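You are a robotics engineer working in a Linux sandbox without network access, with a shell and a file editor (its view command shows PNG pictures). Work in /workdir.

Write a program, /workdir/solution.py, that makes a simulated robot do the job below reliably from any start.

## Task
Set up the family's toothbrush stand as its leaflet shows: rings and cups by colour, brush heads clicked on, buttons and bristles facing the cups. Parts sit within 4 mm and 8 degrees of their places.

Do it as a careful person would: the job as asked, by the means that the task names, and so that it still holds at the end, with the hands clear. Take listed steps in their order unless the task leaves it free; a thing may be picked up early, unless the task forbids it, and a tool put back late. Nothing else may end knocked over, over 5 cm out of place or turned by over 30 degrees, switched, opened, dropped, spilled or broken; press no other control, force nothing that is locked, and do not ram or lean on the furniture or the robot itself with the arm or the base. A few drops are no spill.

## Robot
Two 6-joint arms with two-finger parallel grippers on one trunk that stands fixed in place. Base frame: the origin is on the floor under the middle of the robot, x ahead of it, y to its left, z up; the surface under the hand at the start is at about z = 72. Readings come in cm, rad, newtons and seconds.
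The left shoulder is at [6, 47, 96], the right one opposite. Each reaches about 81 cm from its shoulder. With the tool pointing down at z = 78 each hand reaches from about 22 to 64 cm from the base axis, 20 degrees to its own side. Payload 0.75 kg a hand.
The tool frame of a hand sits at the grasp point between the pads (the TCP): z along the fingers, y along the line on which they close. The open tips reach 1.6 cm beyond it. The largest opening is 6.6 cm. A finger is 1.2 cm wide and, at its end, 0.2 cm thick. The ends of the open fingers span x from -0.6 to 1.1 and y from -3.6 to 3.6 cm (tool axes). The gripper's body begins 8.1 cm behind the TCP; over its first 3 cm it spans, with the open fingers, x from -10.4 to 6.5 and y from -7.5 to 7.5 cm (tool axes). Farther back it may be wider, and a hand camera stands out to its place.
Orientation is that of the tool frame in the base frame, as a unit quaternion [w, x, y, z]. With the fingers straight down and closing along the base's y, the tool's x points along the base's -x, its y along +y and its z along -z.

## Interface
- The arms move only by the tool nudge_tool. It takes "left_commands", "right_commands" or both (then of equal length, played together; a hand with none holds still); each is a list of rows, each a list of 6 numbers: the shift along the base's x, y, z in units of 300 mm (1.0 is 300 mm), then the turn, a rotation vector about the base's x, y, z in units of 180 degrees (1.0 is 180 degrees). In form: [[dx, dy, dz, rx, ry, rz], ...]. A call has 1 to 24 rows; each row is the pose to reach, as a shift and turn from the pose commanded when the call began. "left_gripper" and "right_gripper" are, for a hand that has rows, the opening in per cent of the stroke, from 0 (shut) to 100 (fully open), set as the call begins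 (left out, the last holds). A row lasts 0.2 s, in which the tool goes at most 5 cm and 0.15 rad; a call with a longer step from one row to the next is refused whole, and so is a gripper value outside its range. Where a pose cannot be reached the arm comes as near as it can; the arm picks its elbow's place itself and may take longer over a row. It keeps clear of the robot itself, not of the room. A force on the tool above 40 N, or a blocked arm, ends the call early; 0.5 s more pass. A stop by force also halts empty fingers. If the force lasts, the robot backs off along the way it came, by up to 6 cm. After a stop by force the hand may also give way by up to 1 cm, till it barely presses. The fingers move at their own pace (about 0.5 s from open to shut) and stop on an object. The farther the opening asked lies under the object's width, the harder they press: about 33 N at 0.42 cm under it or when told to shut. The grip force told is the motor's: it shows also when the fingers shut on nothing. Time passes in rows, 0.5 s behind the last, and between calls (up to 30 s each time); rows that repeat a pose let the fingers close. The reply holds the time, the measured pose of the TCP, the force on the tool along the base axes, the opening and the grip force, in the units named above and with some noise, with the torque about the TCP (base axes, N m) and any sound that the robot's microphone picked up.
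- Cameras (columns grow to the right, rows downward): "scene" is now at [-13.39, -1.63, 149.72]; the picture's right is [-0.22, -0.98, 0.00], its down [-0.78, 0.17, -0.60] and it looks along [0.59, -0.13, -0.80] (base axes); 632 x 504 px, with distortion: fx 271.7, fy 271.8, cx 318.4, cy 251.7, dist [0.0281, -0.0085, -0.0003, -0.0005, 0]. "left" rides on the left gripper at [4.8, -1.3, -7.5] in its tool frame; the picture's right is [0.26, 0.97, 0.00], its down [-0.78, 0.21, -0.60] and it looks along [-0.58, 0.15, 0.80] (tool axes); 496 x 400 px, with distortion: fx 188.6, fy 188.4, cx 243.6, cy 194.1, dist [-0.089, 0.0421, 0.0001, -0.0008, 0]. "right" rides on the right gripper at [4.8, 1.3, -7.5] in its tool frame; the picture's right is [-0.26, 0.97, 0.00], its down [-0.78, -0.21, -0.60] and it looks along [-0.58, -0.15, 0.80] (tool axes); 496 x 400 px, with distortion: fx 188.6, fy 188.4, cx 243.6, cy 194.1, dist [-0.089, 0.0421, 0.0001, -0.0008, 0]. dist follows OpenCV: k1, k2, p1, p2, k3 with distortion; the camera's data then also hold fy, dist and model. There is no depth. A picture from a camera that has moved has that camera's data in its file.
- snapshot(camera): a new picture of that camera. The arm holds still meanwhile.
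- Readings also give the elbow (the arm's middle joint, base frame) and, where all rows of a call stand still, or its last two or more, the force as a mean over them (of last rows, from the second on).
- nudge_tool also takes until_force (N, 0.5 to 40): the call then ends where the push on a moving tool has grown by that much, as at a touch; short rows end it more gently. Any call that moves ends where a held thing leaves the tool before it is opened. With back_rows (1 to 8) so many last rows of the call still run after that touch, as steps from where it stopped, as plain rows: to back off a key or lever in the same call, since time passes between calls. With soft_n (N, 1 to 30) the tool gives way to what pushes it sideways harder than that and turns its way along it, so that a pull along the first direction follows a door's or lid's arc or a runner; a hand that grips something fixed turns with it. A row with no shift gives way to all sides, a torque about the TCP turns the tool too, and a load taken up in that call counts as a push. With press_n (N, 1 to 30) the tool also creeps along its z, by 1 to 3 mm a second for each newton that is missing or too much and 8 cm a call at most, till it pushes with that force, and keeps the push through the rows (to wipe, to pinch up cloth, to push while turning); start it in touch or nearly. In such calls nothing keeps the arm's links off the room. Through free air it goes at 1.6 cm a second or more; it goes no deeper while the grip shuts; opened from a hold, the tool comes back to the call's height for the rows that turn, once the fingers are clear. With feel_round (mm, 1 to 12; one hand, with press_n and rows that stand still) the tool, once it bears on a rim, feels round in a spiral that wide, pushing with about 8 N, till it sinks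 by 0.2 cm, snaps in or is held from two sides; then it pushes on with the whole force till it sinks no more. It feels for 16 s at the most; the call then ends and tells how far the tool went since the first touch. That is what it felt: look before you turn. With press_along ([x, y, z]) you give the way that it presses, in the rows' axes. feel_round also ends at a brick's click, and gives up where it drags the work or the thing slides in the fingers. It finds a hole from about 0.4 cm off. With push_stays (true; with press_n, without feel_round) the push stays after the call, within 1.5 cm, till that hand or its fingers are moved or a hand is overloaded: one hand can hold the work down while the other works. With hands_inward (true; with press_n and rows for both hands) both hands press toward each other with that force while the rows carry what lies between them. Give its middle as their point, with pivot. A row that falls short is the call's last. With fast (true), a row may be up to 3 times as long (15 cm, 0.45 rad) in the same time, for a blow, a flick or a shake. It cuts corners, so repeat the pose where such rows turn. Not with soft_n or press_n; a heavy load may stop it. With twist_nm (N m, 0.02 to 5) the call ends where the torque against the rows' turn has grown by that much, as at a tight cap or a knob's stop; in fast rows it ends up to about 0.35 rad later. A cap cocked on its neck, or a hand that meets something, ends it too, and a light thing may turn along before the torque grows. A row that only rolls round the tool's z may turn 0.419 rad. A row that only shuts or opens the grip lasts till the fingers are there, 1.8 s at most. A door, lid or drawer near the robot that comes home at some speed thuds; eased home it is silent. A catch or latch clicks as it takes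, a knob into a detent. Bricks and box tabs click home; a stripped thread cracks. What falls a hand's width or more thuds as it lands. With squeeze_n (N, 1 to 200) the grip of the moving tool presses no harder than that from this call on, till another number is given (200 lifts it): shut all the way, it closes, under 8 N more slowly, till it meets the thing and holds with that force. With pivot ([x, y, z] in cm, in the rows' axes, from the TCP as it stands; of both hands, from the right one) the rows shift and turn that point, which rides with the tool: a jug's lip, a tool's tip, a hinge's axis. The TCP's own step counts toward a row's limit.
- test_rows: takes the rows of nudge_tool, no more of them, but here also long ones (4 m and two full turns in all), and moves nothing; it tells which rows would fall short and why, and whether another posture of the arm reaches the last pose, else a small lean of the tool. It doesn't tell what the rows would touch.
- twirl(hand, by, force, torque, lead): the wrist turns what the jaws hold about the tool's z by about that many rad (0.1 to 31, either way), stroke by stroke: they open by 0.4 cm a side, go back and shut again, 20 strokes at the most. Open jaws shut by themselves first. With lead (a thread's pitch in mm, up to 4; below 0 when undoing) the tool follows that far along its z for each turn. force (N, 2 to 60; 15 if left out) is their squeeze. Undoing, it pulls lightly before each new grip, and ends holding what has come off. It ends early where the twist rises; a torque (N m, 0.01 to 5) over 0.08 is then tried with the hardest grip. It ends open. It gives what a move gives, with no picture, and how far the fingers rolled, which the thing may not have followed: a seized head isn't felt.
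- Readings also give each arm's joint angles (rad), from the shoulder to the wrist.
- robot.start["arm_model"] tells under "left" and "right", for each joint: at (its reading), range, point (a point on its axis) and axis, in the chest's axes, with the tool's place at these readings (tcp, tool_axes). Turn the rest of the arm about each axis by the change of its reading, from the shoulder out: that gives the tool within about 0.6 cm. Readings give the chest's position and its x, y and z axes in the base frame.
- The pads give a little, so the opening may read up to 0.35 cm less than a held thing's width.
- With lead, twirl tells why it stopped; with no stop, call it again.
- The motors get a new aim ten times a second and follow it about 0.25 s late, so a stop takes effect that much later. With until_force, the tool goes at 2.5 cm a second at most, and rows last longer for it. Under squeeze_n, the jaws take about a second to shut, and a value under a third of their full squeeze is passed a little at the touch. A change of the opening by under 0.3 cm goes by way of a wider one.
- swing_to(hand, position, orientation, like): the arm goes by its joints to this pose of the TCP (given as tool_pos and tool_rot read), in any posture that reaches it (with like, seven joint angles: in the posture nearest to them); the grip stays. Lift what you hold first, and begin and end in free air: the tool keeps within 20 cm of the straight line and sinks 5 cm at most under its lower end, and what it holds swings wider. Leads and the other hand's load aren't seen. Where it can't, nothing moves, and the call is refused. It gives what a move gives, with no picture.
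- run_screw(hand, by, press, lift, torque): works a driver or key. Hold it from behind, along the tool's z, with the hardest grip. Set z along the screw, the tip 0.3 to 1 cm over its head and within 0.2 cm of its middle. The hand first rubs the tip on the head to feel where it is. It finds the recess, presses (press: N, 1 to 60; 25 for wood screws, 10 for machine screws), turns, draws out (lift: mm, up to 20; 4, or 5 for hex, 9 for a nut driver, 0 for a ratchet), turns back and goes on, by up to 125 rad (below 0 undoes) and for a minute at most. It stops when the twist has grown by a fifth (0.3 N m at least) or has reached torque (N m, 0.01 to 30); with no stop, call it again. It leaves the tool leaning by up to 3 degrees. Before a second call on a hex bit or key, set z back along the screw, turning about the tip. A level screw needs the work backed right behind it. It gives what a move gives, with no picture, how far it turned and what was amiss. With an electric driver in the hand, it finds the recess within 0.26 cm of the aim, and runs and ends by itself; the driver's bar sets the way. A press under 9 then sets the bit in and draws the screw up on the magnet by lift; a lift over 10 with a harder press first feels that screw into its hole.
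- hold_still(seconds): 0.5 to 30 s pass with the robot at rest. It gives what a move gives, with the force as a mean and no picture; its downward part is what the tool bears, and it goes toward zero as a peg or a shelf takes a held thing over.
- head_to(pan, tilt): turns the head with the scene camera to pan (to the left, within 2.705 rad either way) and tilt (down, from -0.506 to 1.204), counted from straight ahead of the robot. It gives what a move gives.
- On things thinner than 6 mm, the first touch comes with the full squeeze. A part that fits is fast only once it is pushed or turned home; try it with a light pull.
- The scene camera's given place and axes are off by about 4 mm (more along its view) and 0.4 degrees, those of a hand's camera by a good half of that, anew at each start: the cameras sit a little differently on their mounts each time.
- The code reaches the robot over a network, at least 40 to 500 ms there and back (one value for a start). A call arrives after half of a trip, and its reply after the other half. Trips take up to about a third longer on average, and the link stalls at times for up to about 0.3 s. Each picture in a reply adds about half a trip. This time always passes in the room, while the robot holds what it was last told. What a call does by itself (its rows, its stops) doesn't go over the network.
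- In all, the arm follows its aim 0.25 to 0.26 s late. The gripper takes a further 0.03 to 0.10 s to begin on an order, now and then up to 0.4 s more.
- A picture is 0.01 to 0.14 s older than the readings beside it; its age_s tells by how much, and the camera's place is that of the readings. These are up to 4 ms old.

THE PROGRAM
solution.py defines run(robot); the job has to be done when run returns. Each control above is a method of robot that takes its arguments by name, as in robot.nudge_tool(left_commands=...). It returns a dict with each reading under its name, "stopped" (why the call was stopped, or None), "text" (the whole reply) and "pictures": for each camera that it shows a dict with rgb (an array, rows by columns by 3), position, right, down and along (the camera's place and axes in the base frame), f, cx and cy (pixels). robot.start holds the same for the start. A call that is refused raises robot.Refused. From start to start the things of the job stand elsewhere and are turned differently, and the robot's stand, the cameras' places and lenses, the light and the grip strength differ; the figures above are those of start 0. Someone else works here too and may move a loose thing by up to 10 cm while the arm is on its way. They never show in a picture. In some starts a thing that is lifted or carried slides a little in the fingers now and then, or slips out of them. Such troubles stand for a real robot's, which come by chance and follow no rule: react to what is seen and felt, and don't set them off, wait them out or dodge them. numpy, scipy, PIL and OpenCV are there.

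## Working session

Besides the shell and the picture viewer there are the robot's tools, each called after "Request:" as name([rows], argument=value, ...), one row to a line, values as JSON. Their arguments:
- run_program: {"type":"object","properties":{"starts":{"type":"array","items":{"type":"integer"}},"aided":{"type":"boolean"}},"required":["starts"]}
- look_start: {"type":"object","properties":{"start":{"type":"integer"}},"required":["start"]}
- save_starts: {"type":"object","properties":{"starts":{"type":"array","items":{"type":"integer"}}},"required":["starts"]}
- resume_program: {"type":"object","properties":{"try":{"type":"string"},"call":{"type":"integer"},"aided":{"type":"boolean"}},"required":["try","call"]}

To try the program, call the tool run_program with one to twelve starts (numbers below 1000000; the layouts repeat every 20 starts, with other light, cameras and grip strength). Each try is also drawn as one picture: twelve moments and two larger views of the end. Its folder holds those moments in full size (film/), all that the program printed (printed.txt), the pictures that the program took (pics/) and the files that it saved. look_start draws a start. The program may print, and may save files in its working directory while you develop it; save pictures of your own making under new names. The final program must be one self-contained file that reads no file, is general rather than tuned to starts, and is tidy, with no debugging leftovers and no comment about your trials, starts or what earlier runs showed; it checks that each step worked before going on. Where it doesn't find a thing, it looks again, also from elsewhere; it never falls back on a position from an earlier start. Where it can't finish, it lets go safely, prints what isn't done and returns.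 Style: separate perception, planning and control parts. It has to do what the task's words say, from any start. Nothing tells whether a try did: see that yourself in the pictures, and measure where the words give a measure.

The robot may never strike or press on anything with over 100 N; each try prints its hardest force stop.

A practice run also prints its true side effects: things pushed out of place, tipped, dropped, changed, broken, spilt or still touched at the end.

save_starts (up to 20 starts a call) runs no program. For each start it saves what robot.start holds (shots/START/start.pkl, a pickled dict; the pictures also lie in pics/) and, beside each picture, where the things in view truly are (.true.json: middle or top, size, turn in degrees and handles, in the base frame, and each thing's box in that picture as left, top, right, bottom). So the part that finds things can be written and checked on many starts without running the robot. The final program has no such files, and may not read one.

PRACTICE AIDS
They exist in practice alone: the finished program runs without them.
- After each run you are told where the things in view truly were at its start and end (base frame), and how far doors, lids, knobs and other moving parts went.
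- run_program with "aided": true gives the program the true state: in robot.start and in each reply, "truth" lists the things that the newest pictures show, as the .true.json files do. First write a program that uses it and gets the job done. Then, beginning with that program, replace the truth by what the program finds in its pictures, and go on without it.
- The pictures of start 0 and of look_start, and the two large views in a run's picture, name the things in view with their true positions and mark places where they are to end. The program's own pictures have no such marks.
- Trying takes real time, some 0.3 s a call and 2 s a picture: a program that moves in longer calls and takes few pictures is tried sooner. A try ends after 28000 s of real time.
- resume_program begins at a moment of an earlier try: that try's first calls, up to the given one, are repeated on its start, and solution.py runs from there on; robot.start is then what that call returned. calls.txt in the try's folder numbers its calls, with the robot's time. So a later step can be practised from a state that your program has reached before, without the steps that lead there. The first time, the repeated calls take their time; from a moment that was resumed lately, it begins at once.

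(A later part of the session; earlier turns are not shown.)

```bash
cd /workdir && cat src/d_fit.py; cat dev/dbg.py dev/rec.py dev/lib.py build.py
```

```text
# ======================================================================================
# Perception: fitting a shape's edges to pictures
# ======================================================================================

def freedom(shift, turn, axes=np.eye(3)):
    """The expected shifts and turns along and about three axes, as columns of six numbers."""
    columns = np.kron(np.eye(2), axes) * np.r_[np.broadcast_to(shift, 3), np.broadcast_to(turn, 3)]
    return columns[:, np.abs(columns).sum(axis=0) > 0]


class Traces:
    """The picture edges found across each edge point of a shape, in one view."""

    STEP = 0.5

    def __init__(self, view, shape, pose, pivot, columns, reach, screens):
        points, tangents = shape.edges(apply(inverse(pose), view.position))
        points, tangents = apply(pose, points), tangents @ pose[:3, :3].T
        seen = view.sees(points, screens)
        points, tangents = points[seen], tangents[seen]
        self.view, self.count, self.pixels = view, len(points), view.project(points)
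        if self.count < 6:
            return
        along = unit(view.project(points + 0.01 * tangents) - self.pixels)
        self.normals = along[:, ::-1] * [1, -1]
        slope = np.stack([((view.project(points + 0.01 * axis) - self.pixels) * self.normals).sum(axis=1) / 0.01
                          for axis in np.eye(3)], -1)
        spoke = points - pose[:3, 3]
        spoke -= 0.9 * np.outer(spoke @ pose[:3, 2] - getattr(shape, "height", 0) / 2, pose[:3, 2])
        outward = np.sign((slope * spoke).sum(axis=1))
        self.rows = np.c_[slope, np.cross(points - pivot, slope)] @ columns
        self.nuisance = np.c_[slope * view.doubt, outward * 0.2]
        reach = np.clip(reach * np.median(np.linalg.norm(self.rows, axis=1)), 2, 40)
        self.offsets = np.arange(-int(reach / self.STEP) - 1, int(reach / self.STEP) + 2) * self.STEP
        spots = self.pixels[:, None] + self.normals[:, None] * self.offsets[:, None]
        gx, gy = (sample(g, spots, cv2.INTER_CUBIC) for g in view.gradients)
        across = np.linalg.norm(gx * self.normals[:, :1, None] + gy * self.normals[:, 1:, None], axis=2)
        slant = np.linalg.norm(gx * along[:, :1, None] + gy * along[:, 1:, None], axis=2)
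        left, mid, right = across[:, :-2], across[:, 1:-1], across[:, 2:]
        peak = (mid >= left) & (mid > right) & view.shows(spots[:, 1:-1])
        clean = np.maximum(mid - 1.2 * slant[:, 1:-1] - 1.5, 0) * peak
        self.strength = clean / (clean + 5)
        self.places = self.offsets[1:-1] + self.STEP * (right - left) / np.maximum(2 * (2 * mid - left - right), 1e-6) * peak

    def table(self, width):
        """For each point and each offset, how well a picture edge lies there."""
        table = self.strength.copy()
        for k in range(1, min(int(2.5 * width / self.STEP) + 1, table.shape[1])):
            fall = np.exp(-0.5 * (k * self.STEP / width) ** 2)
            table[:, k:] = np.maximum(table[:, k:], self.strength[:, :-k] * fall)
            table[:, :-k] = np.maximum(table[:, :-k], self.strength[:, k:] * fall)
        return np.pad(table, ((0, 0), (1, 1)))

    def score(self, table, trials):
        index = np.clip(np.rint((trials @ self.rows.T - self.offsets[0]) / self.STEP), 0, table.shape[1] - 1)
        return table[np.arange(self.count), index.astype(int)].sum(axis=1)

    def nearest(self, expected, width):
        """The edge that best answers each point: its offset and its weight."""
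        merit = self.strength * np.exp(-0.5 * ((self.places - expected[:, None]) / width) ** 2)
        best = (np.arange(self.count), merit.argmax(axis=1))
        return self.places[best], merit[best]


class Fit:
    """Moves a shape, within its freedom, till its edges lie on those in the views.

    support tells how well they then do, and mark how well the shape's front was seen.
    """

    def __init__(self, shape, pose, views, columns, pivot=None, screens=(), search=True):
        self.pose, self.support, self.count, self.slips, self.mark = pose, 0.0, 0, {}, 0.0
        self.covariance = columns @ columns.T
        pivot = apply(pose, shape.middle) if pivot is None else np.asarray(pivot)
        value = np.zeros(columns.shape[1])
        for reach in ((2.5, 0.6) if search else ()) + (0, 0, 0):
            traces = [Traces(v, shape, self.pose, pivot + columns[:3] @ value, columns, reach, screens) for v in views]
            self.traces = [t for t in traces if t.count >= 6]
            if not self.traces:
                self.pose, self.support, self.count, self.slips = pose, 0.0, 0, {}
                return
            value = value + (self.search(value, reach / 2.5) if reach else self.settle(value))
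            move = columns @ value
            self.pose = make_pose(pivot + move[:3], rotation(move[3:])) @ make_pose(-pivot) @ pose
        self.covariance = columns @ np.linalg.inv(self.hessian) @ columns.T

    @property
    def spread(self):
        return np.sqrt(np.linalg.eigvalsh(self.covariance[:3, :3])[-1])

    @property
    def merit(self):
        return self.support + 0.2 * self.mark

    def aligned(self, view):
        """The view, shifted so that the shape lies just where the view shows it."""
        return view.moved(-self.slips[view], 0.02) if view in self.slips else view

    def search(self, value, size):
        """Random trials round the best few so far, in ever closer rounds."""
        chance = np.random.default_rng(0)
        best = np.zeros((1, len(value)))
        scale = np.median(np.concatenate([np.linalg.norm(t.rows, axis=1) for t in self.traces]))
        sway = np.sqrt(np.mean(np.vstack([t.rows for t in self.traces]) ** 2, axis=0))
        for share in (1.2, 0.4, 0.2, 0.1, 0.05):
            width = float(np.clip(0.2 * share * size * scale, 0.6, 2.0))
            steps = np.minimum(size, share * size * scale / np.maximum(sway, 1e-6)) if share < 1 else share * size
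            trials = np.repeat(best, 500 // len(best) * (3 if share > 1 else 1), axis=0)
            trials = np.vstack([best, trials + chance.normal(size=trials.shape) * steps])
            merit = sum(t.score(t.table(width), trials) for t in self.traces) / sum(t.count for t in self.traces)
            merit -= 0.008 * ((trials + value) ** 2).sum(axis=1)
            best = trials[np.argsort(-merit)[:12]]
        return best[0]

    def settle(self, value):
        """Weighted least squares; each view may be off as a whole by its doubt."""
        step, slips = np.zeros(len(value)), [np.zeros(4) for _ in self.traces]
        for width in (1.3, 0.9, 0.7):
            hessian, gradient, parts, self.merits = np.eye(len(value)), -value.copy(), [], []
            for trace, slip in zip(self.traces, slips):
                place, weight = trace.nearest(trace.rows @ step + trace.nuisance @ slip, width)
                self.merits.append(weight)
                weight = weight / 0.6 ** 2
                own = np.linalg.inv(np.eye(4) + trace.nuisance.T @ (trace.nuisance * weight[:, None]))
                shared = trace.rows.T @ (trace.nuisance * weight[:, None])
                pull = trace.nuisance.T @ (place * weight)
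                hessian += trace.rows.T @ (trace.rows * weight[:, None]) - shared @ own @ shared.T
                gradient += trace.rows.T @ (place * weight) - shared @ own @ pull
                parts.append((own, shared, pull))
            step = np.linalg.solve(hessian, gradient)
            slips = [own @ (pull - shared.T @ step) for own, shared, pull in parts]
        self.hessian, self.count = hessian, sum(t.count for t in self.traces)
        self.support = float(np.concatenate(self.merits).mean())
        self.slips = {t.view: slip[:3] * t.view.doubt for t, slip in zip(self.traces, slips)}
        return step


def patient_fit(shape, pose, views, columns, **options):
    """A fit within the expected freedom or, where that does poorly, within a much wider one."""
    fit = Fit(shape, pose, views, columns, **options)
    wide = Fit(shape, pose, views, 3 * columns, **options) if fit.support < 0.45 else fit
    return wide if wide.support > fit.support + 0.05 else fit


def bearing_of(view, pose):
    """How far to the side of a part's front a camera is."""
    eye = apply(inverse(pose), view.position)
    return np.arctan2(eye[1], eye[0])


def turn_to_mark(shape, pose, views, screens=(), reach=np.pi, slide=0.0):
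    """Turns a pose about its axis till the shape's mark lies as in the views; also gives how well it does.

    The mark may lie up to slide along the axis.  The views that face it tell the turn most finely, and count most.
    """
    mark, patches, slides = shape.mark, [], np.arange(-slide, slide + 0.01, 0.08)
    for view in views:
        eye = apply(inverse(pose), view.position)
        pixel = np.linalg.norm(eye - mark.middle) / view.focal
        step = np.clip(0.65 * pixel, 0.05, 0.1)
        across, upward = (step * np.arange(-int(half / step), int(half / step) + 1) for half in mark.window[:2])
        side = unit(np.cross(UP, eye - mark.middle))
        rise = np.cross(unit(eye - mark.middle), side)
        points = mark.middle + across[:, None] * side + upward[:, None, None] * rise + np.cross(side, UP) * mark.window[2]
        seen = view.sees(apply(pose, points).reshape(-1, 3), screens).reshape(points.shape[:2])
        if seen.mean() > 0.5:
            tone = np.clip(mark.tone(sample(view.balanced, view.project(apply(pose, points)))), 0, 1)
            rolls = np.rint(slides * rise[2] / step).astype(int)
            weights, tones = (np.array([np.roll(x, -k, axis=0) for k in rolls]) for x in (seen * (step / (pixel + 0.05)) ** 2, tone))
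            patches.append((eye, points, tones, weights, 0.6 * pixel / step))

    def merits(angle, shares):
        turn, shared, own = rotation(UP * angle), 0 * slides, 1e-9
        for (eye, points, tones, weights, blur), share in zip(patches, shares):
            paint = cv2.GaussianBlur(mark.seen(eye @ turn, points @ turn).astype(np.float32), (0, 0), blur)
            shared = shared + share * (2 * paint * tones * weights).sum(axis=(1, 2))
            own = own + share * ((paint ** 2 + tones ** 2) * weights).sum(axis=(1, 2))
        return shared / own

    coarse = max(np.arange(-reach, reach + 0.01, rad(10)), key=lambda angle: merits(angle, np.ones(len(patches))).max())
    facing = [np.exp(-(wrap(np.arctan2(eye[1], eye[0]) - coarse) / rad(30)) ** 2) + 0.02 for eye, *_ in patches]
    angles = coarse + rad(np.arange(-16, 17, 2))
    best = max(np.transpose([merits(angle, facing) for angle in angles]), key=np.max)
    weights = np.maximum(best - best.max() + 0.02, 0)
    return pose @ upright((0, 0, 0), angles @ weights / weights.sum()), best.max()


DEBUG = {}
real_print = print


def print(*args):
    with open("log.txt", "a") as file:
        real_print(*args, file=file)


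def angles(T):
    return 'h%.0f t%.0f%s' % (np.degrees(np.arctan2(-T[0, 1], T[1, 1])), np.degrees(np.arccos(-T[2, 2])), 'F' if T[2, 0] > .05 else '')


def dump(job, tag):
    import pickle
    w = job.world
    DEBUG.setdefault("dumps", []).append(dict(tag=tag, call=len(DEBUG["recorder"].log), stand=w.stand, tray=w.tray, tray_size=w.tray_size, clutter=w.clutter,
        parts=[(p.pose, p.place, p.seated) for p in w.parts], clicked=[p.clicked for p in w.parts], eyes=[(e.errors, e.gain) for e in [a.eye for a in job.rig.arms] + [job.rig.head]], bias=[a.bias for a in job.rig.arms]))
    pickle.dump(DEBUG["dumps"], open("dumps.pkl", "wb"))


def setback(job):
    DEBUG["setbacks"] = DEBUG.get("setbacks", 0) + 1
    print("   at", DEBUG["t"], len(DEBUG["recorder"].log))
    if DEBUG["setbacks"] > 8 or DEBUG["t"] > 2600:
        raise RuntimeError("dev cap")


class Recorder:
    def __init__(self, robot):
        self.robot, self.start, self.Refused, self.log = robot, robot.start, robot.Refused, [("start", {}, self.strip(robot.start))]

    def strip(self, reply):
        return {k: ({c: {**p, "rgb": cv2.imencode(".png", p["rgb"], [cv2.IMWRITE_PNG_COMPRESSION, 1])[1]} for c, p in v.items()} if k == "pictures" else v) for k, v in reply.items()}

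    def __getattr__(self, name):
        def call(**args):
            try:
                reply = getattr(self.robot, name)(**args)
            except self.Refused as error:
                self.log.append((name, args, str(error)))
                raise
            self.log.append((name, args, self.strip(reply)))
            return reply
        return call


real_run = run


def run(robot):
    import pickle, traceback
    recorder = Recorder(robot)
    DEBUG["recorder"] = recorder
    try:
        real_run(recorder)
    except Exception:
        print(traceback.format_exc())
    pickle.dump(recorder.log, open("log.pkl", "wb"))
import glob,pickle,sys,time
sys.path.insert(0,'/workdir/dev')
for _f in sorted(glob.glob('/workdir/src/*.py')): exec(compile(open(_f).read(),_f,'exec'))
from mo import montage
DEBUG={}
np.set_printoptions(precision=3,suppress=True,linewidth=170)
def setup(st):
    chest=make_pose(st['chest position'],np.array(st['chest axes']).T)
    chains={s:Chain(st['arm_model'][s],chest) for s in SIDES}
    eyes={s:Eye(st['pictures'][s],chains[s],chains[s].forward(np.array(st['arm_model'][s]['at'])[Chain.JOINTS])) for s in SIDES}
    eyes['scene']=Eye(st['pictures']['scene'])
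    return chains,eyes
def old_views(path,eyes=None):
    L=pickle.load(open(path+'/log.pkl','rb'));V=[]
    for k,s,p,R,r in L:
        if k=='start':
            st=r;last=r;off=p
            if eyes is None: chains,eyes=setup(st)
        if k=='go':last=r
        if k=='snap':
            v=View(r['pictures'][s],eyes[s],None if s=='scene' else np.array(last[s+'_joint angles'])[Chain.JOINTS],last.get(s+'_opening'));v.side=s;V.append(v)
    for s in SIDES:
        W=[v for v in V if v.side==s]
        m=np.percentile([v.rgb.max(2) for v in W],70,axis=0)<85
        for v in W:v.blocked=m
    return st,off,eyes,V
def ortho(v,c,w,h,ppc=60,normal=None):
    """picture resampled on the vertical plane through c facing the camera; returns BGR with cm ticks"""
    c=np.array(c,float);d=v.position-c;d[2]=0;d=unit(d) if normal is None else np.array(normal,float);s=np.cross(UP,d)
    xs=(np.arange(int(w*ppc))-w*ppc/2)/ppc;zs=-(np.arange(int(h*ppc))-h*ppc/2)/ppc
    P=c+xs[None,:,None]*s+zs[:,None,None]*UP
    uv=v.project(P).astype(np.float32);im=cv2.remap(v.rgb[...,::-1].copy(),uv[...,0],uv[...,1],cv2.INTER_CUBIC)
    for z in np.arange(np.ceil((c[2]-h/2)*2),(c[2]+h/2)*2)/2:
        y=int(round((c[2]+h/2-z)*ppc));cv2.line(im,(0,y),(12,y),(0,0,255))
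        if z==int(z):cv2.putText(im,'%d'%z,(14,y+4),0,.4,(0,0,255))
    for x in np.arange(-int(w),int(w)+1)/2:
        u=int(round((x+w/2)*ppc));cv2.line(im,(u,im.shape[0]-(16 if x==0 else 8)),(u,im.shape[0]),(0,0,255))
    return im
def plan(v,c,w,h,ppc=30):
    c=np.array(c,float);ys=-(np.arange(int(w*ppc))-w*ppc/2)/ppc;xs=-(np.arange(int(h*ppc))-h*ppc/2)/ppc
    P=c+ys[None,:,None]*np.array([0,1,0])+xs[:,None,None]*np.array([1,0,0])
    uv=v.project(P).astype(np.float32);im=cv2.remap(v.rgb[...,::-1].copy(),uv[...,0],uv[...,1],cv2.INTER_CUBIC)
    k=1 if w<20 else 2 if w<50 else 5
    for x in np.arange(np.ceil((c[0]-h/2)/k),(c[0]+h/2)/k)*k:
        y=int(round((c[0]+h/2-x)*ppc));cv2.line(im,(0,y),(12,y),(0,0,255));cv2.putText(im,'%d'%x,(14,y+4),0,.4,(0,0,255))
    for x in np.arange(np.ceil((c[1]-w/2)/k),(c[1]+w/2)/k)*k:
        u=int(round((c[1]+w/2-x)*ppc));cv2.line(im,(u,0),(u,10),(0,0,255));cv2.putText(im,'%d'%x,(u-6,22),0,.4,(0,0,255))
    return im
import json
def truth(n):
    f=glob.glob(f'/workdir/shots/{n%20}/pics/*scene*.true.json')[0]
    return json.load(open(f))['things']
def shape_of(name):
    return HANDLE if 'handle' in name else RING if 'ring' in name else CUP if 'cup' in name else TUBE if 'tube' in name else HEAD
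def true_pose(t):
    s=shape_of(t['name']);return upright(np.array(t['centre'])-s.middle,rad(t['yaw']-90))
def overlay(v,items,centre=None,half=None,size=300,margin=1.25):
    """items: (shape,pose); crop around the first"""
    pts=[]
    for s,p in items:
        P,_=s.edges(apply(inverse(p),v.position));pts.append(v.project(apply(p,P)))
    if centre is None:
        q=np.clip(pts[0],0,[v.rgb.shape[1],v.rgb.shape[0]]);centre=(q.min(0)+q.max(0))/2;half=max(10,(q.max(0)-q.min(0)).max()/2*margin)
    k=size/2/half
    M=np.array([[k,0,size/2-k*centre[0]],[0,k,size/2-k*centre[1]]])
    im=cv2.warpAffine(v.rgb[...,::-1].copy(),M,(size,size),flags=cv2.INTER_CUBIC)
    for j,P in enumerate(pts):
        for u in P@M[:,:2].T+M[:,2]:
            if np.abs(u).max()<5000: cv2.circle(im,tuple(np.rint(u*16).astype(int)),12,[(0,0,255),(0,255,0),(255,0,255)][j%3],-1,cv2.LINE_AA,4)
    return im
def plot(series,out,W=1500,H=170):
    ims=[]
    for name,ys in series:
        im=np.full((H,W,3),255,np.uint8);lo=min(y.min() for y in ys);hi=max(y.max() for y in ys)
        for y,c in zip(ys,[(0,0,255),(255,0,0),(0,160,0),(0,0,0)]):
            P=np.c_[np.linspace(5,W-5,len(y)),H-5-(y-lo)/(hi-lo)*(H-10)].astype(np.int32);cv2.polylines(im,[P],False,c,1,cv2.LINE_AA)
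            for p in P:cv2.circle(im,tuple(p),2,c,-1)
        cv2.putText(im,'%s %.1f..%.1f'%(name,lo,hi),(5,15),0,.5,(0,0,0));im[-1]=0;ims.append(im)
    cv2.imwrite(out,np.vstack(ims))
def load(path):
    L=pickle.load(open(path+'/log.pkl','rb'))
    for name,args,r in L:
        if isinstance(r,dict) and 'pictures' in r:
            r['pictures']={k:Lazy(p) for k,p in r['pictures'].items()}
    return L
class Lazy(dict):
    def __getitem__(s,k):
        v=dict.__getitem__(s,k);return cv2.imdecode(v,1) if k=='rgb' else v
def new_views(path,upto=None):
    L=load(path);st=L[0][2];chains,eyes=setup(st);V=[];last=st
    for name,args,r in L[1:upto]:
        if not isinstance(r,dict):continue
        if name=='snapshot':
            s=args['camera']
            v=View(r['pictures'][s],eyes[s],None if s=='scene' else np.array(last[s+'_joint angles'])[Chain.JOINTS],last.get(s+'_opening'));v.side=s;V.append(v)
        else:last=r
    return st,eyes,V
def calibrated(path,upto=None):
    L=load(path);st=L[0][2];arms={s:Arm(s,st) for s in SIDES};head=Eye(st['pictures']['scene']);V=[]
    for name,args,r in L[1:upto]:
        if not isinstance(r,dict):continue
        if name=='snapshot':
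            s=args['camera'];p=r['pictures'][s]
            v=View(p,head) if s=='scene' else View(p,arms[s].eye,arms[s].reading,arms[s].opening);v.side=s;V.append(v)
        else:
            for a in arms.values():a.read(r)
    import os
    eyes=[arms['left'].eye,arms['right'].eye,head]
    if os.path.exists(path+'/cal.npy'):
        e=np.load(path+'/cal.npy')
        for eye,x in zip(eyes,np.split(e,[15,30])):eye.correct(x)
        for v in V:v.update()
    else:
        c=Calibration(eyes)
        for v in V[:19]:c.add(v)
        c.solve();np.save(path+'/cal.npy',np.concatenate([e.errors for e in eyes]))
        for v in V:v.update()
    return st,arms,V
def compare(w,n):
    out=[]
    for t in truth(n):
        c=np.array(t['centre']);sh=shape_of(t['name'])
        P=[p for p in w.known() if p.shape is sh and (p.colour=='pale' or p.colour in t['name'])]
        if not P:out.append('%s MISSING'%t['name']);continue
        def mid(p):
            q=p.cloud;return (q.min(0)+q.max(0))/2 if sh is HEAD else p.middle
        p=min(P,key=lambda p:np.linalg.norm(mid(p)-c));e=(mid(p)-c)*10
        yaw=np.degrees(wrap(yaw_of(p.pose)-rad(t['yaw']-90)))
        if sh is TUBE:yaw=(yaw+90)%180-90
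        out.append('%s%s(%.0f %.0f %.0f%s%s)'%(sh.kind[:2],p.colour[0].upper() if p.colour!='pale' else '',*e,' y%.0f'%yaw if sh in(HANDLE,HEAD,TUBE) else '',' L%.0f'%np.degrees(lean_of(p.pose)) if lean_of(p.pose)>.05 else ''))
    return ' '.join(out)
def top_map(w,k=6):
    im=np.full((70*k,115*k,3),255,np.uint8);f=lambda P:np.c_[(56-P[:,1])*k,(85-P[:,0])*k].astype(int)
    cv2.polylines(im,[f(apply(w.tray,np.array([[1,1,0],[1,-1,0],[-1,-1,0],[-1,1,0]])*np.r_[w.tray_size,0]))],True,(0,0,0))
    C=w.clutter[np.argsort(w.clutter[:,2])]
    for u,z in zip(f(C),C[:,2]):cv2.circle(im,tuple(u),2,tuple(map(int,cv2.applyColorMap(np.uint8([[np.clip((z-72)*11,0,255)]]),cv2.COLORMAP_JET)[0,0])),-1)
    for u in f(apply(w.stand,STAND.creases[0])):im[u[1],u[0]]=0
    for p in w.known():
        for u in f(p.cloud):cv2.circle(im,tuple(u),1,dict(blue=(255,0,0),pink=(200,100,255),green=(0,170,0),yellow=(0,200,220),orange=(0,120,255),pale=(120,120,120))[p.colour],-1)
    return im
def replay(path,k=0):
    """log, arms with the calibration of dump k, world of dump k"""
    L=load(path);st=L[0][2];arms={s:Arm(s,st) for s in SIDES};head=Eye(st['pictures']['scene'])
    D=pickle.load(open(path+'/dumps.pkl','rb'));d=D[k]
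    for eye,(e,g) in zip([arms['left'].eye,arms['right'].eye,head],d['eyes']):eye.correct(e);eye.gain=g
    w=World();w.stand,w.tray,w.tray_size,w.clutter=d['stand'],d['tray'],d['tray_size'],d['clutter']
    for p,(pose,place,seated) in zip(w.parts,d['parts']):p.pose,p.place,p.seated=pose,place,seated
    for a,b in zip(arms.values(),d['bias']):a.bias=b
    return L,arms,head,w
def at(L,arms,i):
    while not isinstance(L[i][2],dict) or 'left_joint angles' not in L[i][2]: i-=1
    for a in arms.values():a.read(L[i][2])
def view_at(L,arms,head,i):
    s=L[i][1]['camera'];p=L[i][2]['pictures'][s];at(L,arms,i)
    return View(p,head) if s=='scene' else View(p,arms[s].eye,arms[s].reading,arms[s].opening)
SHAPES=dict(handle=HANDLE,ring=RING,head=HEAD,tube=TUBE,cup=CUP)
def _shape(k):return SHAPES[k]
Shape.__reduce__=lambda s:(_shape,(s.kind,))
import glob,sys,re
mode=sys.argv[1] if len(sys.argv)>1 else 'dev'
src=''.join(open(f).read() for f in sorted(glob.glob('/workdir/src/*.py')))
if mode=='final':
    src=''.join(l for l in src.splitlines(True) if '#DBG' not in l)
else:
    src+=open('/workdir/dev/dbg.py').read()
    if mode!='dev': src+=open(mode).read()
    src+=open('/workdir/dev/rec.py').read()
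open('/workdir/solution.py','w').write(src);compile(src,'solution.py','exec');print(len(src.splitlines()),'lines')
```

```bash
cd /workdir && cat src/f_plan.py
```

```text
# ======================================================================================
# Planning
# ======================================================================================

# heights: where on its axis a part is held, best first.  bites: how far along the fingers that point lies.
# spare: how much wider than the part the fingers open.  depth: how far it goes into or onto its place.
# leeway: how far to the side of its place it still finds its way in.
Grip = namedtuple("Grip", "heights bites spare squeeze depth leeway symmetry")
GRIPS = {HANDLE: Grip((6.0, 4.5, 10.2), (0.3, 0.9), 2.4, 200, 1.7, 0.12, 360),
         RING: Grip((0.9, 0.5), (1.1,), 1.8, 200, 2.65, 0.22, 10),
         HEAD: Grip((1.9, 2.6), (0.5, 1.15, 1.35), 2.4, 200, 0.8, 0.22, 360),
         TUBE: Grip((4.5, 3.4), (0.3, 0.9), 2.6, 18, 1.7, 0.12, 180),
         CUP: Grip((6.3, 4.5), (0.3,), 1.2, 18, 0.6, 0.15, 10)}
LIFT, OPEN = 3.4, 1.2
# The robot's platform, with the berth that the arms give it: the height of its top, and balls along its front edge.
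PLATFORM_TOP = 83.0
PLATFORM_EDGE = np.array([(16.5, y, z, 3.3) for y in range(-36, 37, 2) for z in (80, 77)])
Misfit = namedtuple("Misfit", "aside above lean turned")
Access = namedtuple("Access", "cost grasp away opening")
Transfer = namedtuple("Transfer", "cost arm part goal pick place final")


def misfit(shape, pose, goal):
    """How far a part is from a goal: aside, above, leaning, and turned as far as its symmetry lets that show."""
    offset, period = pose[:3, 3] - goal[:3, 3], rad(GRIPS[shape].symmetry)
    turned = (yaw_of(inverse(goal) @ pose) + period / 2) % period - period / 2 if period > 1 else 0.0
    return Misfit(np.linalg.norm(offset[:2]), offset[2], np.arccos(np.clip(pose[:3, 2] @ goal[:3, 2], -1, 1)), turned)


def sits(shape, pose, goal, slack=1.0):
    """Whether a part is in its place and wants a small turn at the most."""
    limits = np.array([0.35, 0.6 if shape is HEAD else 0.35, rad(12 if shape in (RING, HEAD) else 5), rad(45)])
    return (np.abs(misfit(shape, pose, goal)) < slack * limits).all()


def turns_due(world, part):
    """The turns that a seated part, and what is fixed to it, lack."""
    return np.array([-misfit(each.shape, each.pose, world.goal(each)).turned for each in world.fixed(part)])


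def turn_wanted(world, part):
    """By how much a seated part, together with what is fixed to it, should be turned; 0 if it stands as well as need be."""
    turns = turns_due(world, part)
    return 0.0 if np.abs(turns).max() < rad(5.5 if part.clicked else 4) or abs(turns.mean()) < rad(1.5) else turns.mean()


def tool_for(arm, goal, near):
    """The tool pose that has the held part at the goal, turned as near to the tool pose near as symmetry allows."""
    now = near @ arm.in_hand
    yaw = yaw_of(inverse(goal) @ now) - misfit(arm.part.shape, now, goal).turned
    return goal @ upright((0, 0, 0), yaw) @ inverse(arm.in_hand)


def width_at(shape, grasp):
    """How wide a part is between the fingers of a grasp."""
    depth, width, _ = shape.section_at(apply(grasp, (0.3, 0, 0.6))[2])
    return 2 * np.hypot(depth * grasp[0, 1], width * grasp[1, 1])


@cache
def grasps_of(shape, anyhow=False):
    """Tool poses in a part's frame, what each costs, and its kind: grasps that the part's symmetry makes alike.

    A head may roll as it is gripped, and is best held where the hand's camera faces its bristles.
    anyhow: the wider choice that will do for shifting a lying part.
    """
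    grip, poses, costs, kinds = GRIPS[shape], [], [], {}
    heights = shape.height * np.array([0.35, 0.45, 0.25, 0.55, 0.12]) if anyhow else grip.heights
    tilts = range(30, 160, 12) if anyhow else (0, 15, 25, 35, 42, 50, 58, 66, 75, 90, 105, 120)
    options = itertools.product(enumerate(heights), enumerate(grip.bites), tilts, (0, 180), range(0, 360, 10))
    for (high, height), (deep, bite), tilt, roll, heading in options:
        poses.append(make_pose(UP * height, hand_turn(rad(heading), rad(tilt), rad(roll))) @ make_pose((-0.3, 0, -bite)))
        askew = min((abs(heading - 180) + roll) / 35, 1) ** 2 * (shape is HEAD)
        costs.append(high + 1.5 * deep + roll / 90 + (2 * high if anyhow else ((tilt - 38) / 22) ** 2 + 4 * askew))
        kinds.setdefault((height, bite, tilt, roll, heading % grip.symmetry), []).append(len(poses) - 1)
    return np.array(poses), np.array(costs), np.array(list(kinds.values()))


def grasps_like(shape, grasp):
    """One grasp and those that the part's symmetry makes alike, in the same form."""
    poses = np.array([upright((0, 0, 0), rad(yaw)) @ grasp for yaw in range(0, 360, GRIPS[shape].symmetry)])
    return poses, np.zeros(len(poses)), np.arange(len(poses))[None]


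def arm_balls(chain, q):
    _, points, _ = chain.frames(q)
    centres = np.vstack([np.linspace(chain.shoulder, points[2], 6), np.linspace(points[2], points[4], 8)[1:]])
    return np.c_[centres, np.full(len(centres), 4.0)]


class Space:
    """What one arm has to keep clear of, as balls."""

    def __init__(self, world, arm, other=None, without=()):
        self.world, self.arm, self.chain = world, arm, arm.chain
        points = np.vstack([part.cloud for part in world.known(arm.part, *without)] + [world.clutter])
        self.balls, self.edge = np.vstack([np.c_[points, np.full(len(points), 0.45)], PLATFORM_EDGE]), world.tray_edge()
        if other:
            self.avoid(np.vstack([Hand(other.tool, other.opening).balls(), arm_balls(other.chain, other.joints)]))

    def avoid(self, balls):
        self.balls = np.vstack([self.balls, balls + [0, 0, 0, 1.5]])

    def apart_from(self, pose, shape):
        """The same space without the top of the handle that a ring or a head at this pose sits on."""
        space = copy.copy(self)
        if shape in (RING, HEAD):
            space.balls = self.balls[np.linalg.norm((self.balls[:, :3] - pose[:3, 3]) / [1.6, 1.6, 3.2], axis=1) > 1]
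        return space

    def headroom(self, hand):
        """The room under the hand; the fingertips may come much nearer to the ground than the rest."""
        below = np.where(hand.corners[:, 0] < PLATFORM_EDGE[0, 0], PLATFORM_TOP, self.world.ground(hand.corners, 0.3))
        above = hand.corners[:, 2] - below
        room = np.where(apply(hand.back, hand.corners)[:, 2] > 0, 6 * above - 0.3, above - 0.3).min()
        near = self.edge[np.linalg.norm(self.edge[:, :3] - hand.tool[:3, 3], axis=1) < 5]
        return min(room, 2.5 * (hand.distance(near[:, :3]) - near[:, 3]).min() - 0.2) if len(near) else room

    def gap(self, q, opening, load=None, target=None):
        """The room round the arm, up to 2 cm.  load: a shape and its pose in the hand.  target: points between the fingers."""
        hand = Hand(self.chain.forward(q), opening)
        gaps = [2.0, self.headroom(hand)]
        local = apply(hand.back, self.balls[:, :3])
        near = (np.abs(local - [-3, 0, -7.2]) - [9.5, 7.5, 8.8]).max(axis=1) < self.balls[:, 3] + 2
        if near.any():
            gaps.append((hand.distance(self.balls[near, :3]) - self.balls[near, 3]).min())
        if target is not None:
            gaps.append((hand.distance(target).min() - 0.15) * 4)
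        if load and min(gaps) > 0:
            shape, pose = load[0], hand.tool @ load[1]
            near = np.linalg.norm(self.balls[:, :3] - apply(pose, shape.middle), axis=1) < shape.extent + self.balls[:, 3] + 2
            if near.any():
                gaps.append((shape.distance(apply(inverse(pose), self.balls[near, :3])) - self.balls[near, 3]).min())
            cloud = apply(pose, shape.cloud)
            gaps.append((cloud[:, 2] - self.world.ground(cloud, 1.0)).min() - 0.3)
        links = arm_balls(self.chain, q)[6:]
        high = self.balls[self.balls[:, 2] + self.balls[:, 3] > links[:, 2].min() - 6]
        if len(high) and min(gaps) > 0:
            gaps.append((cdist(links[:, :3], high[:, :3]) - links[:, 3:] - high[:, 3]).min())
        return min(gaps)

    def line_gap(self, tool, shift, opening, target=None):
        """The least room on a straight way from a tool pose."""
        least = 2.0
        for share in np.linspace(1, 0, int(np.linalg.norm(shift) / 1.2) + 2)[:-1]:
            q = self.chain.solve(shifted(tool, shift * share))
            least = min(least, self.gap(q, opening, target=target) if self.chain.strain(q) < np.inf else -1)
            if least < 0:
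                break
        return least

    def access(self, shape, pose, grasp):
        """How the hand gets to a grasp on a part at pose, or away from it; None if it can't."""
        tool, target, width = pose @ grasp, apply(pose, shape.cloud), width_at(shape, grasp)
        if Hand(tool, width).distance(target).min() < -0.22:
            return None
        q, best = self.chain.solve(tool), None
        opening = min(STROKE, width + GRIPS[shape].spare)
        if self.gap(q, width + 1.0) > self.gap(q, opening) + 0.15 < 0.9:
            opening = min(opening, width + 1.0)
        room = self.gap(q, opening, target=target)
        if room > 0:
            room = min(room, self.line_gap(tool, UP * LIFT, width))
        back = -tool[:3, 2]
        for extra, way in ((0, back), (0.2, UP), (0.3, unit(back * LEVEL + UP * 0.3))) if room > 0 else ():
            away = way * (3.5 + 1.1 * shape.radius)
            least = min(room, self.line_gap(tool, away, opening, target))
            if least > 0 and self.gap(self.chain.solve(shifted(tool, away)), opening, target=target) > 0.5:
                cost = extra + 3 * max(1 - least, 0) ** 2
                best = best if best and best.cost <= cost else Access(cost, grasp, away, opening)
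                if least == room:
                    break
        return best

    def raised(self, q, level):
        """The joint angles with the tool lifted to a level, and drawn in as far as that needs."""
        tool = self.chain.forward(q)
        inward = unit((self.chain.shoulder - tool[:3, 3]) * LEVEL)
        tries = self.chain.solve(np.array([shifted(tool, UP * max(level - tool[2, 3], 0) + inward * d) for d in range(0, 16, 2)]))
        good = tries[self.chain.strain(tries) < np.inf]
        return good[0] if len(good) else q

    def over(self, q):
        """The joint angles with the tool in the open above all that may stand loose on the table."""
        lifted = (self.raised(q, self.world.stand[2, 3] + level) for level in (15, 19, 23))
        return next((high for high in lifted if self.gap(high, STROKE) > OPEN), q)

    def way_out(self, q, opening, load):
        """Joint angles from q along the roomiest straight line into the open; None if there is none."""
        tool, gap = self.chain.forward(q), self.gap(q, opening, load)
        if gap >= OPEN:
            return [q]
        best, merit = None, min(gap, 0.1) - 0.4
        ways = unit(np.array([way for way in itertools.product((0, -1, 1), repeat=3) if any(way)]))
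        for way in np.vstack([UP, ways @ tool[:3, :3].T, ways]):
            path, least = [q], np.inf
            for reach in np.arange(0.7, 14, 0.7):
                path.append(self.chain.solve(shifted(tool, way * reach)))
                if not np.abs(path[-1] - path[-2]).max() < 0.2 or self.chain.leeway(path[-1]) < min(0.05, self.chain.leeway(q)):
                    break
                gap = self.gap(path[-1], opening, load)
                least = min(least, gap - 0.04 * reach)
                if least <= merit:
                    break
                if gap >= OPEN:
                    best, merit = path, least
                    break
        return best

    def route(self, goal, opening, load=None):
        """The way to the goal as stretches of joint waypoints, each with its pace; None if none is found."""
        chain = self.chain
        outward, inward = (self.way_out(q, opening, load) for q in (self.arm.joints, goal))
        if not outward or not inward or self.gap(goal, opening, load) < -0.3:
            return None
        start, end = outward[-1], inward[-1]
        levels = min(chain.forward(q)[2, 3] for q in (start, end)) + np.array([3, 6, 9, 12, 15, 19, 24])

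        @cache
        def clear(a, b, room):
            count = int((np.abs(np.subtract(a, b)) * [60, 60, 45, 20, 22, 12]).sum() / 1.5) + 2
            return all(self.gap(q, opening, load) > room for q in np.random.default_rng(0).permutation(np.linspace(a, b, count)))

        def ways():
            yield OPEN - 0.2, []
            for room, level in itertools.product((OPEN - 0.2, 0.6), levels):
                yield room, [self.raised(start, level), self.raised(end, level)]
            chance = np.random.default_rng(1)
            for _ in range(300):
                first, last = (self.raised(q + chance.normal(size=6) * chance.choice([0, 0.1]), chance.choice(levels)) for q in (start, end))
                middle = self.raised((first + last) / 2 + chance.normal(size=6) * 0.2, chance.choice(levels))
                if max(chain.strain(q) for q in (first, middle, last)) < np.inf:
                    yield 0.6, [first, middle, last]

        for room, way in ways():
            legs = list(itertools.pairwise(tuple(q) for q in [start] + way + [end]))
            if all(clear(a, b, room) for a, b in legs):
                legs = [([np.array(b)], 1.8 if load else 2.4) for a, b in legs if np.abs(np.subtract(a, b)).max() > 1e-3]
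                return [leg for leg in [(outward[1:], 1.0)] + legs + [(inward[-2::-1], 1.0)] if leg[0]]
        return None


class Site:
    """The grasps that one arm has on a part at one pose, worked out as they are asked for."""

    def __init__(self, space, shape, pose, grasps, misses=()):
        self.space, self.shape, self.pose, self.known = space.apart_from(pose, shape), shape, pose, {}
        self.grasps, costs, self.kinds = grasps
        tools, chain = pose @ self.grasps, space.chain
        strain = np.maximum(*(chain.strain(chain.solve(shifted(tools, UP * z))) for z in (0, LIFT + 1.5)))
        slant = np.abs(tools[:, 2, 1])
        self.costs = np.where((slant < 0.4) & (tools[:, 2, 2] < -0.05), strain + costs / 2 + 30 * slant ** 2, np.inf)
        for miss in misses:
            if np.linalg.norm(miss[:3, 3] - apply(pose, shape.middle)) < shape.extent + 1.5:
                self.costs += 5 * np.exp(-((tools - miss)[:, :3, :3] ** 2).sum(axis=(1, 2)) / 0.6)
        self.bounds = self.costs[self.kinds].min(axis=1)

    def best(self, kind):
            best = None
            for i in sorted(self.kinds[kind], key=lambda i: self.costs[i]):
                if self.costs[i] >= (best.cost - 0.1 if best else np.inf):
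                    break
                access = self.space.access(self.shape, self.pose, self.grasps[i])
                if access and (not best or access.cost + self.costs[i] < best.cost):
                    best = access._replace(cost=access.cost + self.costs[i])
            self.known[kind] = best
        return self.known[kind]


class Planner:
    """Plans how to take one part nearer to its place."""

    def __init__(self, world, arms, part, without=()):
        self.world, self.part, self.shape = world, part, part.shape
        self.spaces = [Space(world, arm, without=[part, *without]) for arm in arms]
        self.here = self.sites(part.pose)

    def sites(self, pose, anyhow=False):
        return [Site(space, self.shape, pose, grasps_of(self.shape, anyhow), self.part.misses) for space in self.spaces]

    def link(self, starts, ends, final=False):
        """The cheapest transfer by one arm between two poses, or None."""
        best = None
        options = [(bound, i, kind) for i in range(len(starts))
                   for kind, bound in enumerate(starts[i].bounds + ends[i].bounds) if bound < np.inf]
        for bound, i, kind in sorted(options):
            if best and bound > best.cost - 0.2:
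                break
            pick = starts[i].best(kind)
            place = pick and ends[i].best(kind)
            if place and (not best or pick.cost + place.cost < best.cost):
                best = Transfer(pick.cost + place.cost, starts[i].space.arm, self.part, ends[i].pose, pick, place, final)
        return best

    def spots(self, toward, pose, count):
        """Free places on the tray for the part in a pose about the origin, roomy ones on the way to a point first."""
        world, half, room = self.world, self.world.tray_size, self.shape.radius
        grid = apply(world.tray, [(x, y, 0) for x in np.arange(-half[0], half[0]) for y in np.arange(-half[1], half[1])])
        spines = grid[:, None] + apply(pose, np.linspace(0 * UP, self.shape.height * UP, 6)) * LEVEL
        things = KDTree(np.vstack([self.spaces[0].balls[:, :3], world.pins])[:, :2])
        free = things.query(spines[..., :2])[0].min(axis=1) - room
        cost = 0.1 * np.linalg.norm(grid - toward, axis=1) + 0.04 * np.linalg.norm(grid - self.part.middle, axis=1) - np.minimum(free, 4.5)
        cost[(free < 1.0) | ((world.inside_tray(spines) < room + 0.8) | world.on_stand(spines, room + 1.5)).any(axis=1)] = np.inf
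        for _ in range(count):
            if cost.min() < np.inf:
                spot = grid[cost.argmin()]
                cost[np.linalg.norm(grid - spot, axis=1) < 4] = np.inf
                yield spot

    def standing(self, goal):
        """Poses in which the part may be stood on the tray, turned as nearly as at its goal as can be."""
        spots = list(self.spots(goal[:3, 3], make_pose(), 10))
        for yaw in sorted(range(-180, 180, 40), key=abs) if GRIPS[self.shape].symmetry > 10 else [0]:
            for spot in spots[:10 if abs(yaw) < 30 else 4]:
                yield upright(spot, yaw_of(goal) + rad(yaw))

    def lying(self, goal):
        """Poses in which the part may be laid on the tray, as it lies now but turned about the vertical."""
        axis = inverse(self.world.tray)[:3, :3] @ self.part.pose[:3, 2]
        for bearing in (90, -90, 60, -60, 120, -120, 30, -30, 0, 150, -150):
            pose = resting(self.shape, rotation(UP * (rad(bearing) - np.arctan2(axis[1], axis[0]))) @ self.part.pose[:3, :3])
            yield from (shifted(pose, spot) for spot in self.spots(goal[:3, 3], pose, 4))

    def direct(self, goal):
        return self.link(self.here, self.sites(goal), final=True)

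    def staged(self, goal):
        """A transfer to a pose on the tray from which the goal is easier to reach."""
        there, best, fallback, found = self.sites(goal), None, None, 0
        for pose in self.standing(goal):
            sites = self.sites(pose)
            first = self.link(self.here, sites)
            second = first and self.link(sites, there)
            fallback = fallback or first
            if second:
                found += 1
                best = min(best or first._replace(cost=np.inf), first._replace(cost=first.cost + second.cost), key=lambda t: t.cost)
                if found == 3:
                    break
        return best or fallback and fallback._replace(cost=fallback.cost + 30)

    def relaid(self, goal):
        """A transfer that lays a lying part so that it can be stood up next."""
        here, ups = self.sites(self.part.pose, True), [self.sites(up) for up in itertools.islice(self.standing(goal), 0, None, 4)]
        for pose in self.lying(goal):
            first, sites = self.link(here, self.sites(pose, True)), self.sites(pose)
            if first and any(self.link(sites, up) for up in ups):
                return first._replace(cost=first.cost + 40)
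        return None

    def roundabout(self, goal):
        return self.staged(goal) or (self.relaid(goal) if lean_of(self.part.pose) > 1 else None)

    def aside(self, goal, point):
        """A transfer to a pose on the tray that is well away from a point."""
        poses = (pose for pose in self.standing(shifted(goal, 2 * (self.world.tray[:3, 3] - point)))
                 if np.linalg.norm(pose[:2, 3] - point[:2]) > 12)
        return next(filter(None, (self.link(self.here, self.sites(pose)) for pose in poses)), None)

    def onward(self, goal, final):
        """Where the first arm can put the part as it now holds it: at the goal, or else anywhere on the tray."""
        space = self.spaces[0]
        grasps = grasps_like(self.shape, inverse(space.arm.in_hand))
        for pose in itertools.chain([goal] * final, self.standing(goal), self.lying(goal) if self.shape is not RING else ()):
            place = Site(space, self.shape, pose, grasps).best(0)
            if place:
                return Transfer(place.cost, space.arm, self.part, pose, None, place, pose is goal)
        return None


def candidates(world, shape, place):
    """The parts that may go to a place, the fittest first: of like parts, those further left go further left."""
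    loose = sorted((p for p in world.known() if p.shape is shape and not p.seated and (p.colour == "pale" or p.place == place)),
                   key=lambda p: -p.middle[1])
    rank = sum(not world.seated(shape, i) for i in range(place))
    return sorted(loose, key=lambda p: -1 if p.place == place else abs(loose.index(p) - rank))


def plan_step(world, arms, parts, goal):
    """The next move toward having one of the parts, the fittest first, at the goal; None if there is none."""
    planners, plans = [], []
    for rank, part in enumerate(parts):
        planners.append(Planner(world, arms, part))
        plan = planners[-1].direct(goal)
        plans += [plan._replace(cost=plan.cost + 2 * rank)] if plan else []
        if any(plan.cost < 2 * rank + 4 for plan in plans):
            break
    if all(plan.cost > 9 and plan.part.shape is not HEAD for plan in plans):
        plans += filter(None, [planners[0].roundabout(goal)])
    return min(plans, key=lambda plan: plan.cost) if plans else plan_clearing(world, arms, parts[0], goal)


def plan_turn(world, arms, part, turn):
    """How to turn a seated part in its place, by itself or else by what is fixed to it; None if neither can be gripped."""
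    plans = (Planner(world, arms, each).direct(each.pose @ upright((0, 0, 0), turn)) for each in world.fixed(part))
    return next(filter(None, plans), None)


def plan_clearing(world, arms, part, goal):
    """A move that takes aside a loose part that keeps the hands from this one or from its goal."""
    ends = np.array([part.middle, goal[:3, 3]])
    for other in sorted(world.known(part), key=lambda p: cdist([p.middle], ends).min()):
        if not other.seated and cdist([other.middle], ends).min() < 14:
            planner = Planner(world, arms, part, [other])
            plan = (planner.direct(goal) or planner.roundabout(goal)) and Planner(world, arms, other).aside(goal, part.middle)
            if plan:
                return plan
    return None


def plan_views(space, focus, bearings, points, screens, distances):
    """Joint angles from which an arm's camera sees the points, best first.  bearings: pairs of azimuth and cost."""
    seat, options = space.arm.eye.seat, []
    for (azimuth, cost), distance, elevation in itertools.product(bearings, distances, (15, 27, 40)):
        eye = focus + distance * (rotation(UP * azimuth) @ [np.cos(rad(elevation)), 0, np.sin(rad(elevation))])
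        axes = hand_turn(azimuth + np.pi, rad(76 - elevation))
        options.append((cost + distance / 6 + ((elevation - 25) / 20) ** 2, make_pose(eye - axes @ seat[:3, 3], axes), eye))
    joints = space.chain.solve(np.array([tool for _, tool, _ in options]))
    costs = space.chain.strain(joints) / 3 + [cost for cost, _, _ in options]
    good = []
    for i in np.argsort(costs)[:np.isfinite(costs).sum()]:
        if len(good) < 15 and space.gap(joints[i], STROKE) > OPEN:
            hidden = np.any([screen.hides(points, options[i][2]) for screen in screens], axis=0)
            good.append((costs[i] + 6 * hidden.mean(), i))
    return [(cost, joints[i]) for cost, i in sorted(good)[:3]]


def plan_watch(world, arm, other, goal):
    """The other arm's space, and where its camera sees from the side how the part that this arm holds meets its place."""
    part, space = arm.part, Space(world, other, arm)
    space.avoid(np.c_[part.cloud, np.zeros(len(part.cloud))][::8])
    space.avoid(Hand(tool_for(arm, goal, arm.tool), STROKE).balls())
    focus = goal[:3, 3] + UP * GRIPS[part.shape].depth
    toward = apply(arm.tool, arm.eye.seat[:3, 3]) - focus
    bearings = [(np.arctan2(toward[1], toward[0]) + turn, 4 * (1 - abs(np.sin(turn)))) for turn in rad(np.arange(-150, 151, 15))]
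    points = np.vstack([circle(focus + UP * z, part.shape.radius, 8)[0] for z in (0.1, 1.2)])
    screens = [Hand(arm.tool, arm.opening)] + world.known(part, world.bearer(part))
    return space, plan_views(space, focus, bearings, points, screens, (14, 17, 21, 26, 33))


def plan_front_view(world, arm, parts, front, side):
    """Where an arm's camera sees parts whose fronts have this bearing: from a little to one side, a tube from half-way."""
    points = np.array([apply(part.pose, (part.shape.mark or part.shape).middle) for part in parts])
    aside = 40 if parts[0].shape is TUBE else 12
    bearings = [(front + side * rad(aside + off), (off / 10) ** 2) for off in (0, -8, 8, 16, -16, 24, -24)]
    distances = np.array([14, 17, 21, 26]) + 0.2 * np.ptp(points[:, 2])
    return plan_views(Space(world, arm), points.mean(axis=0), bearings, points, world.known(*parts), distances)
```

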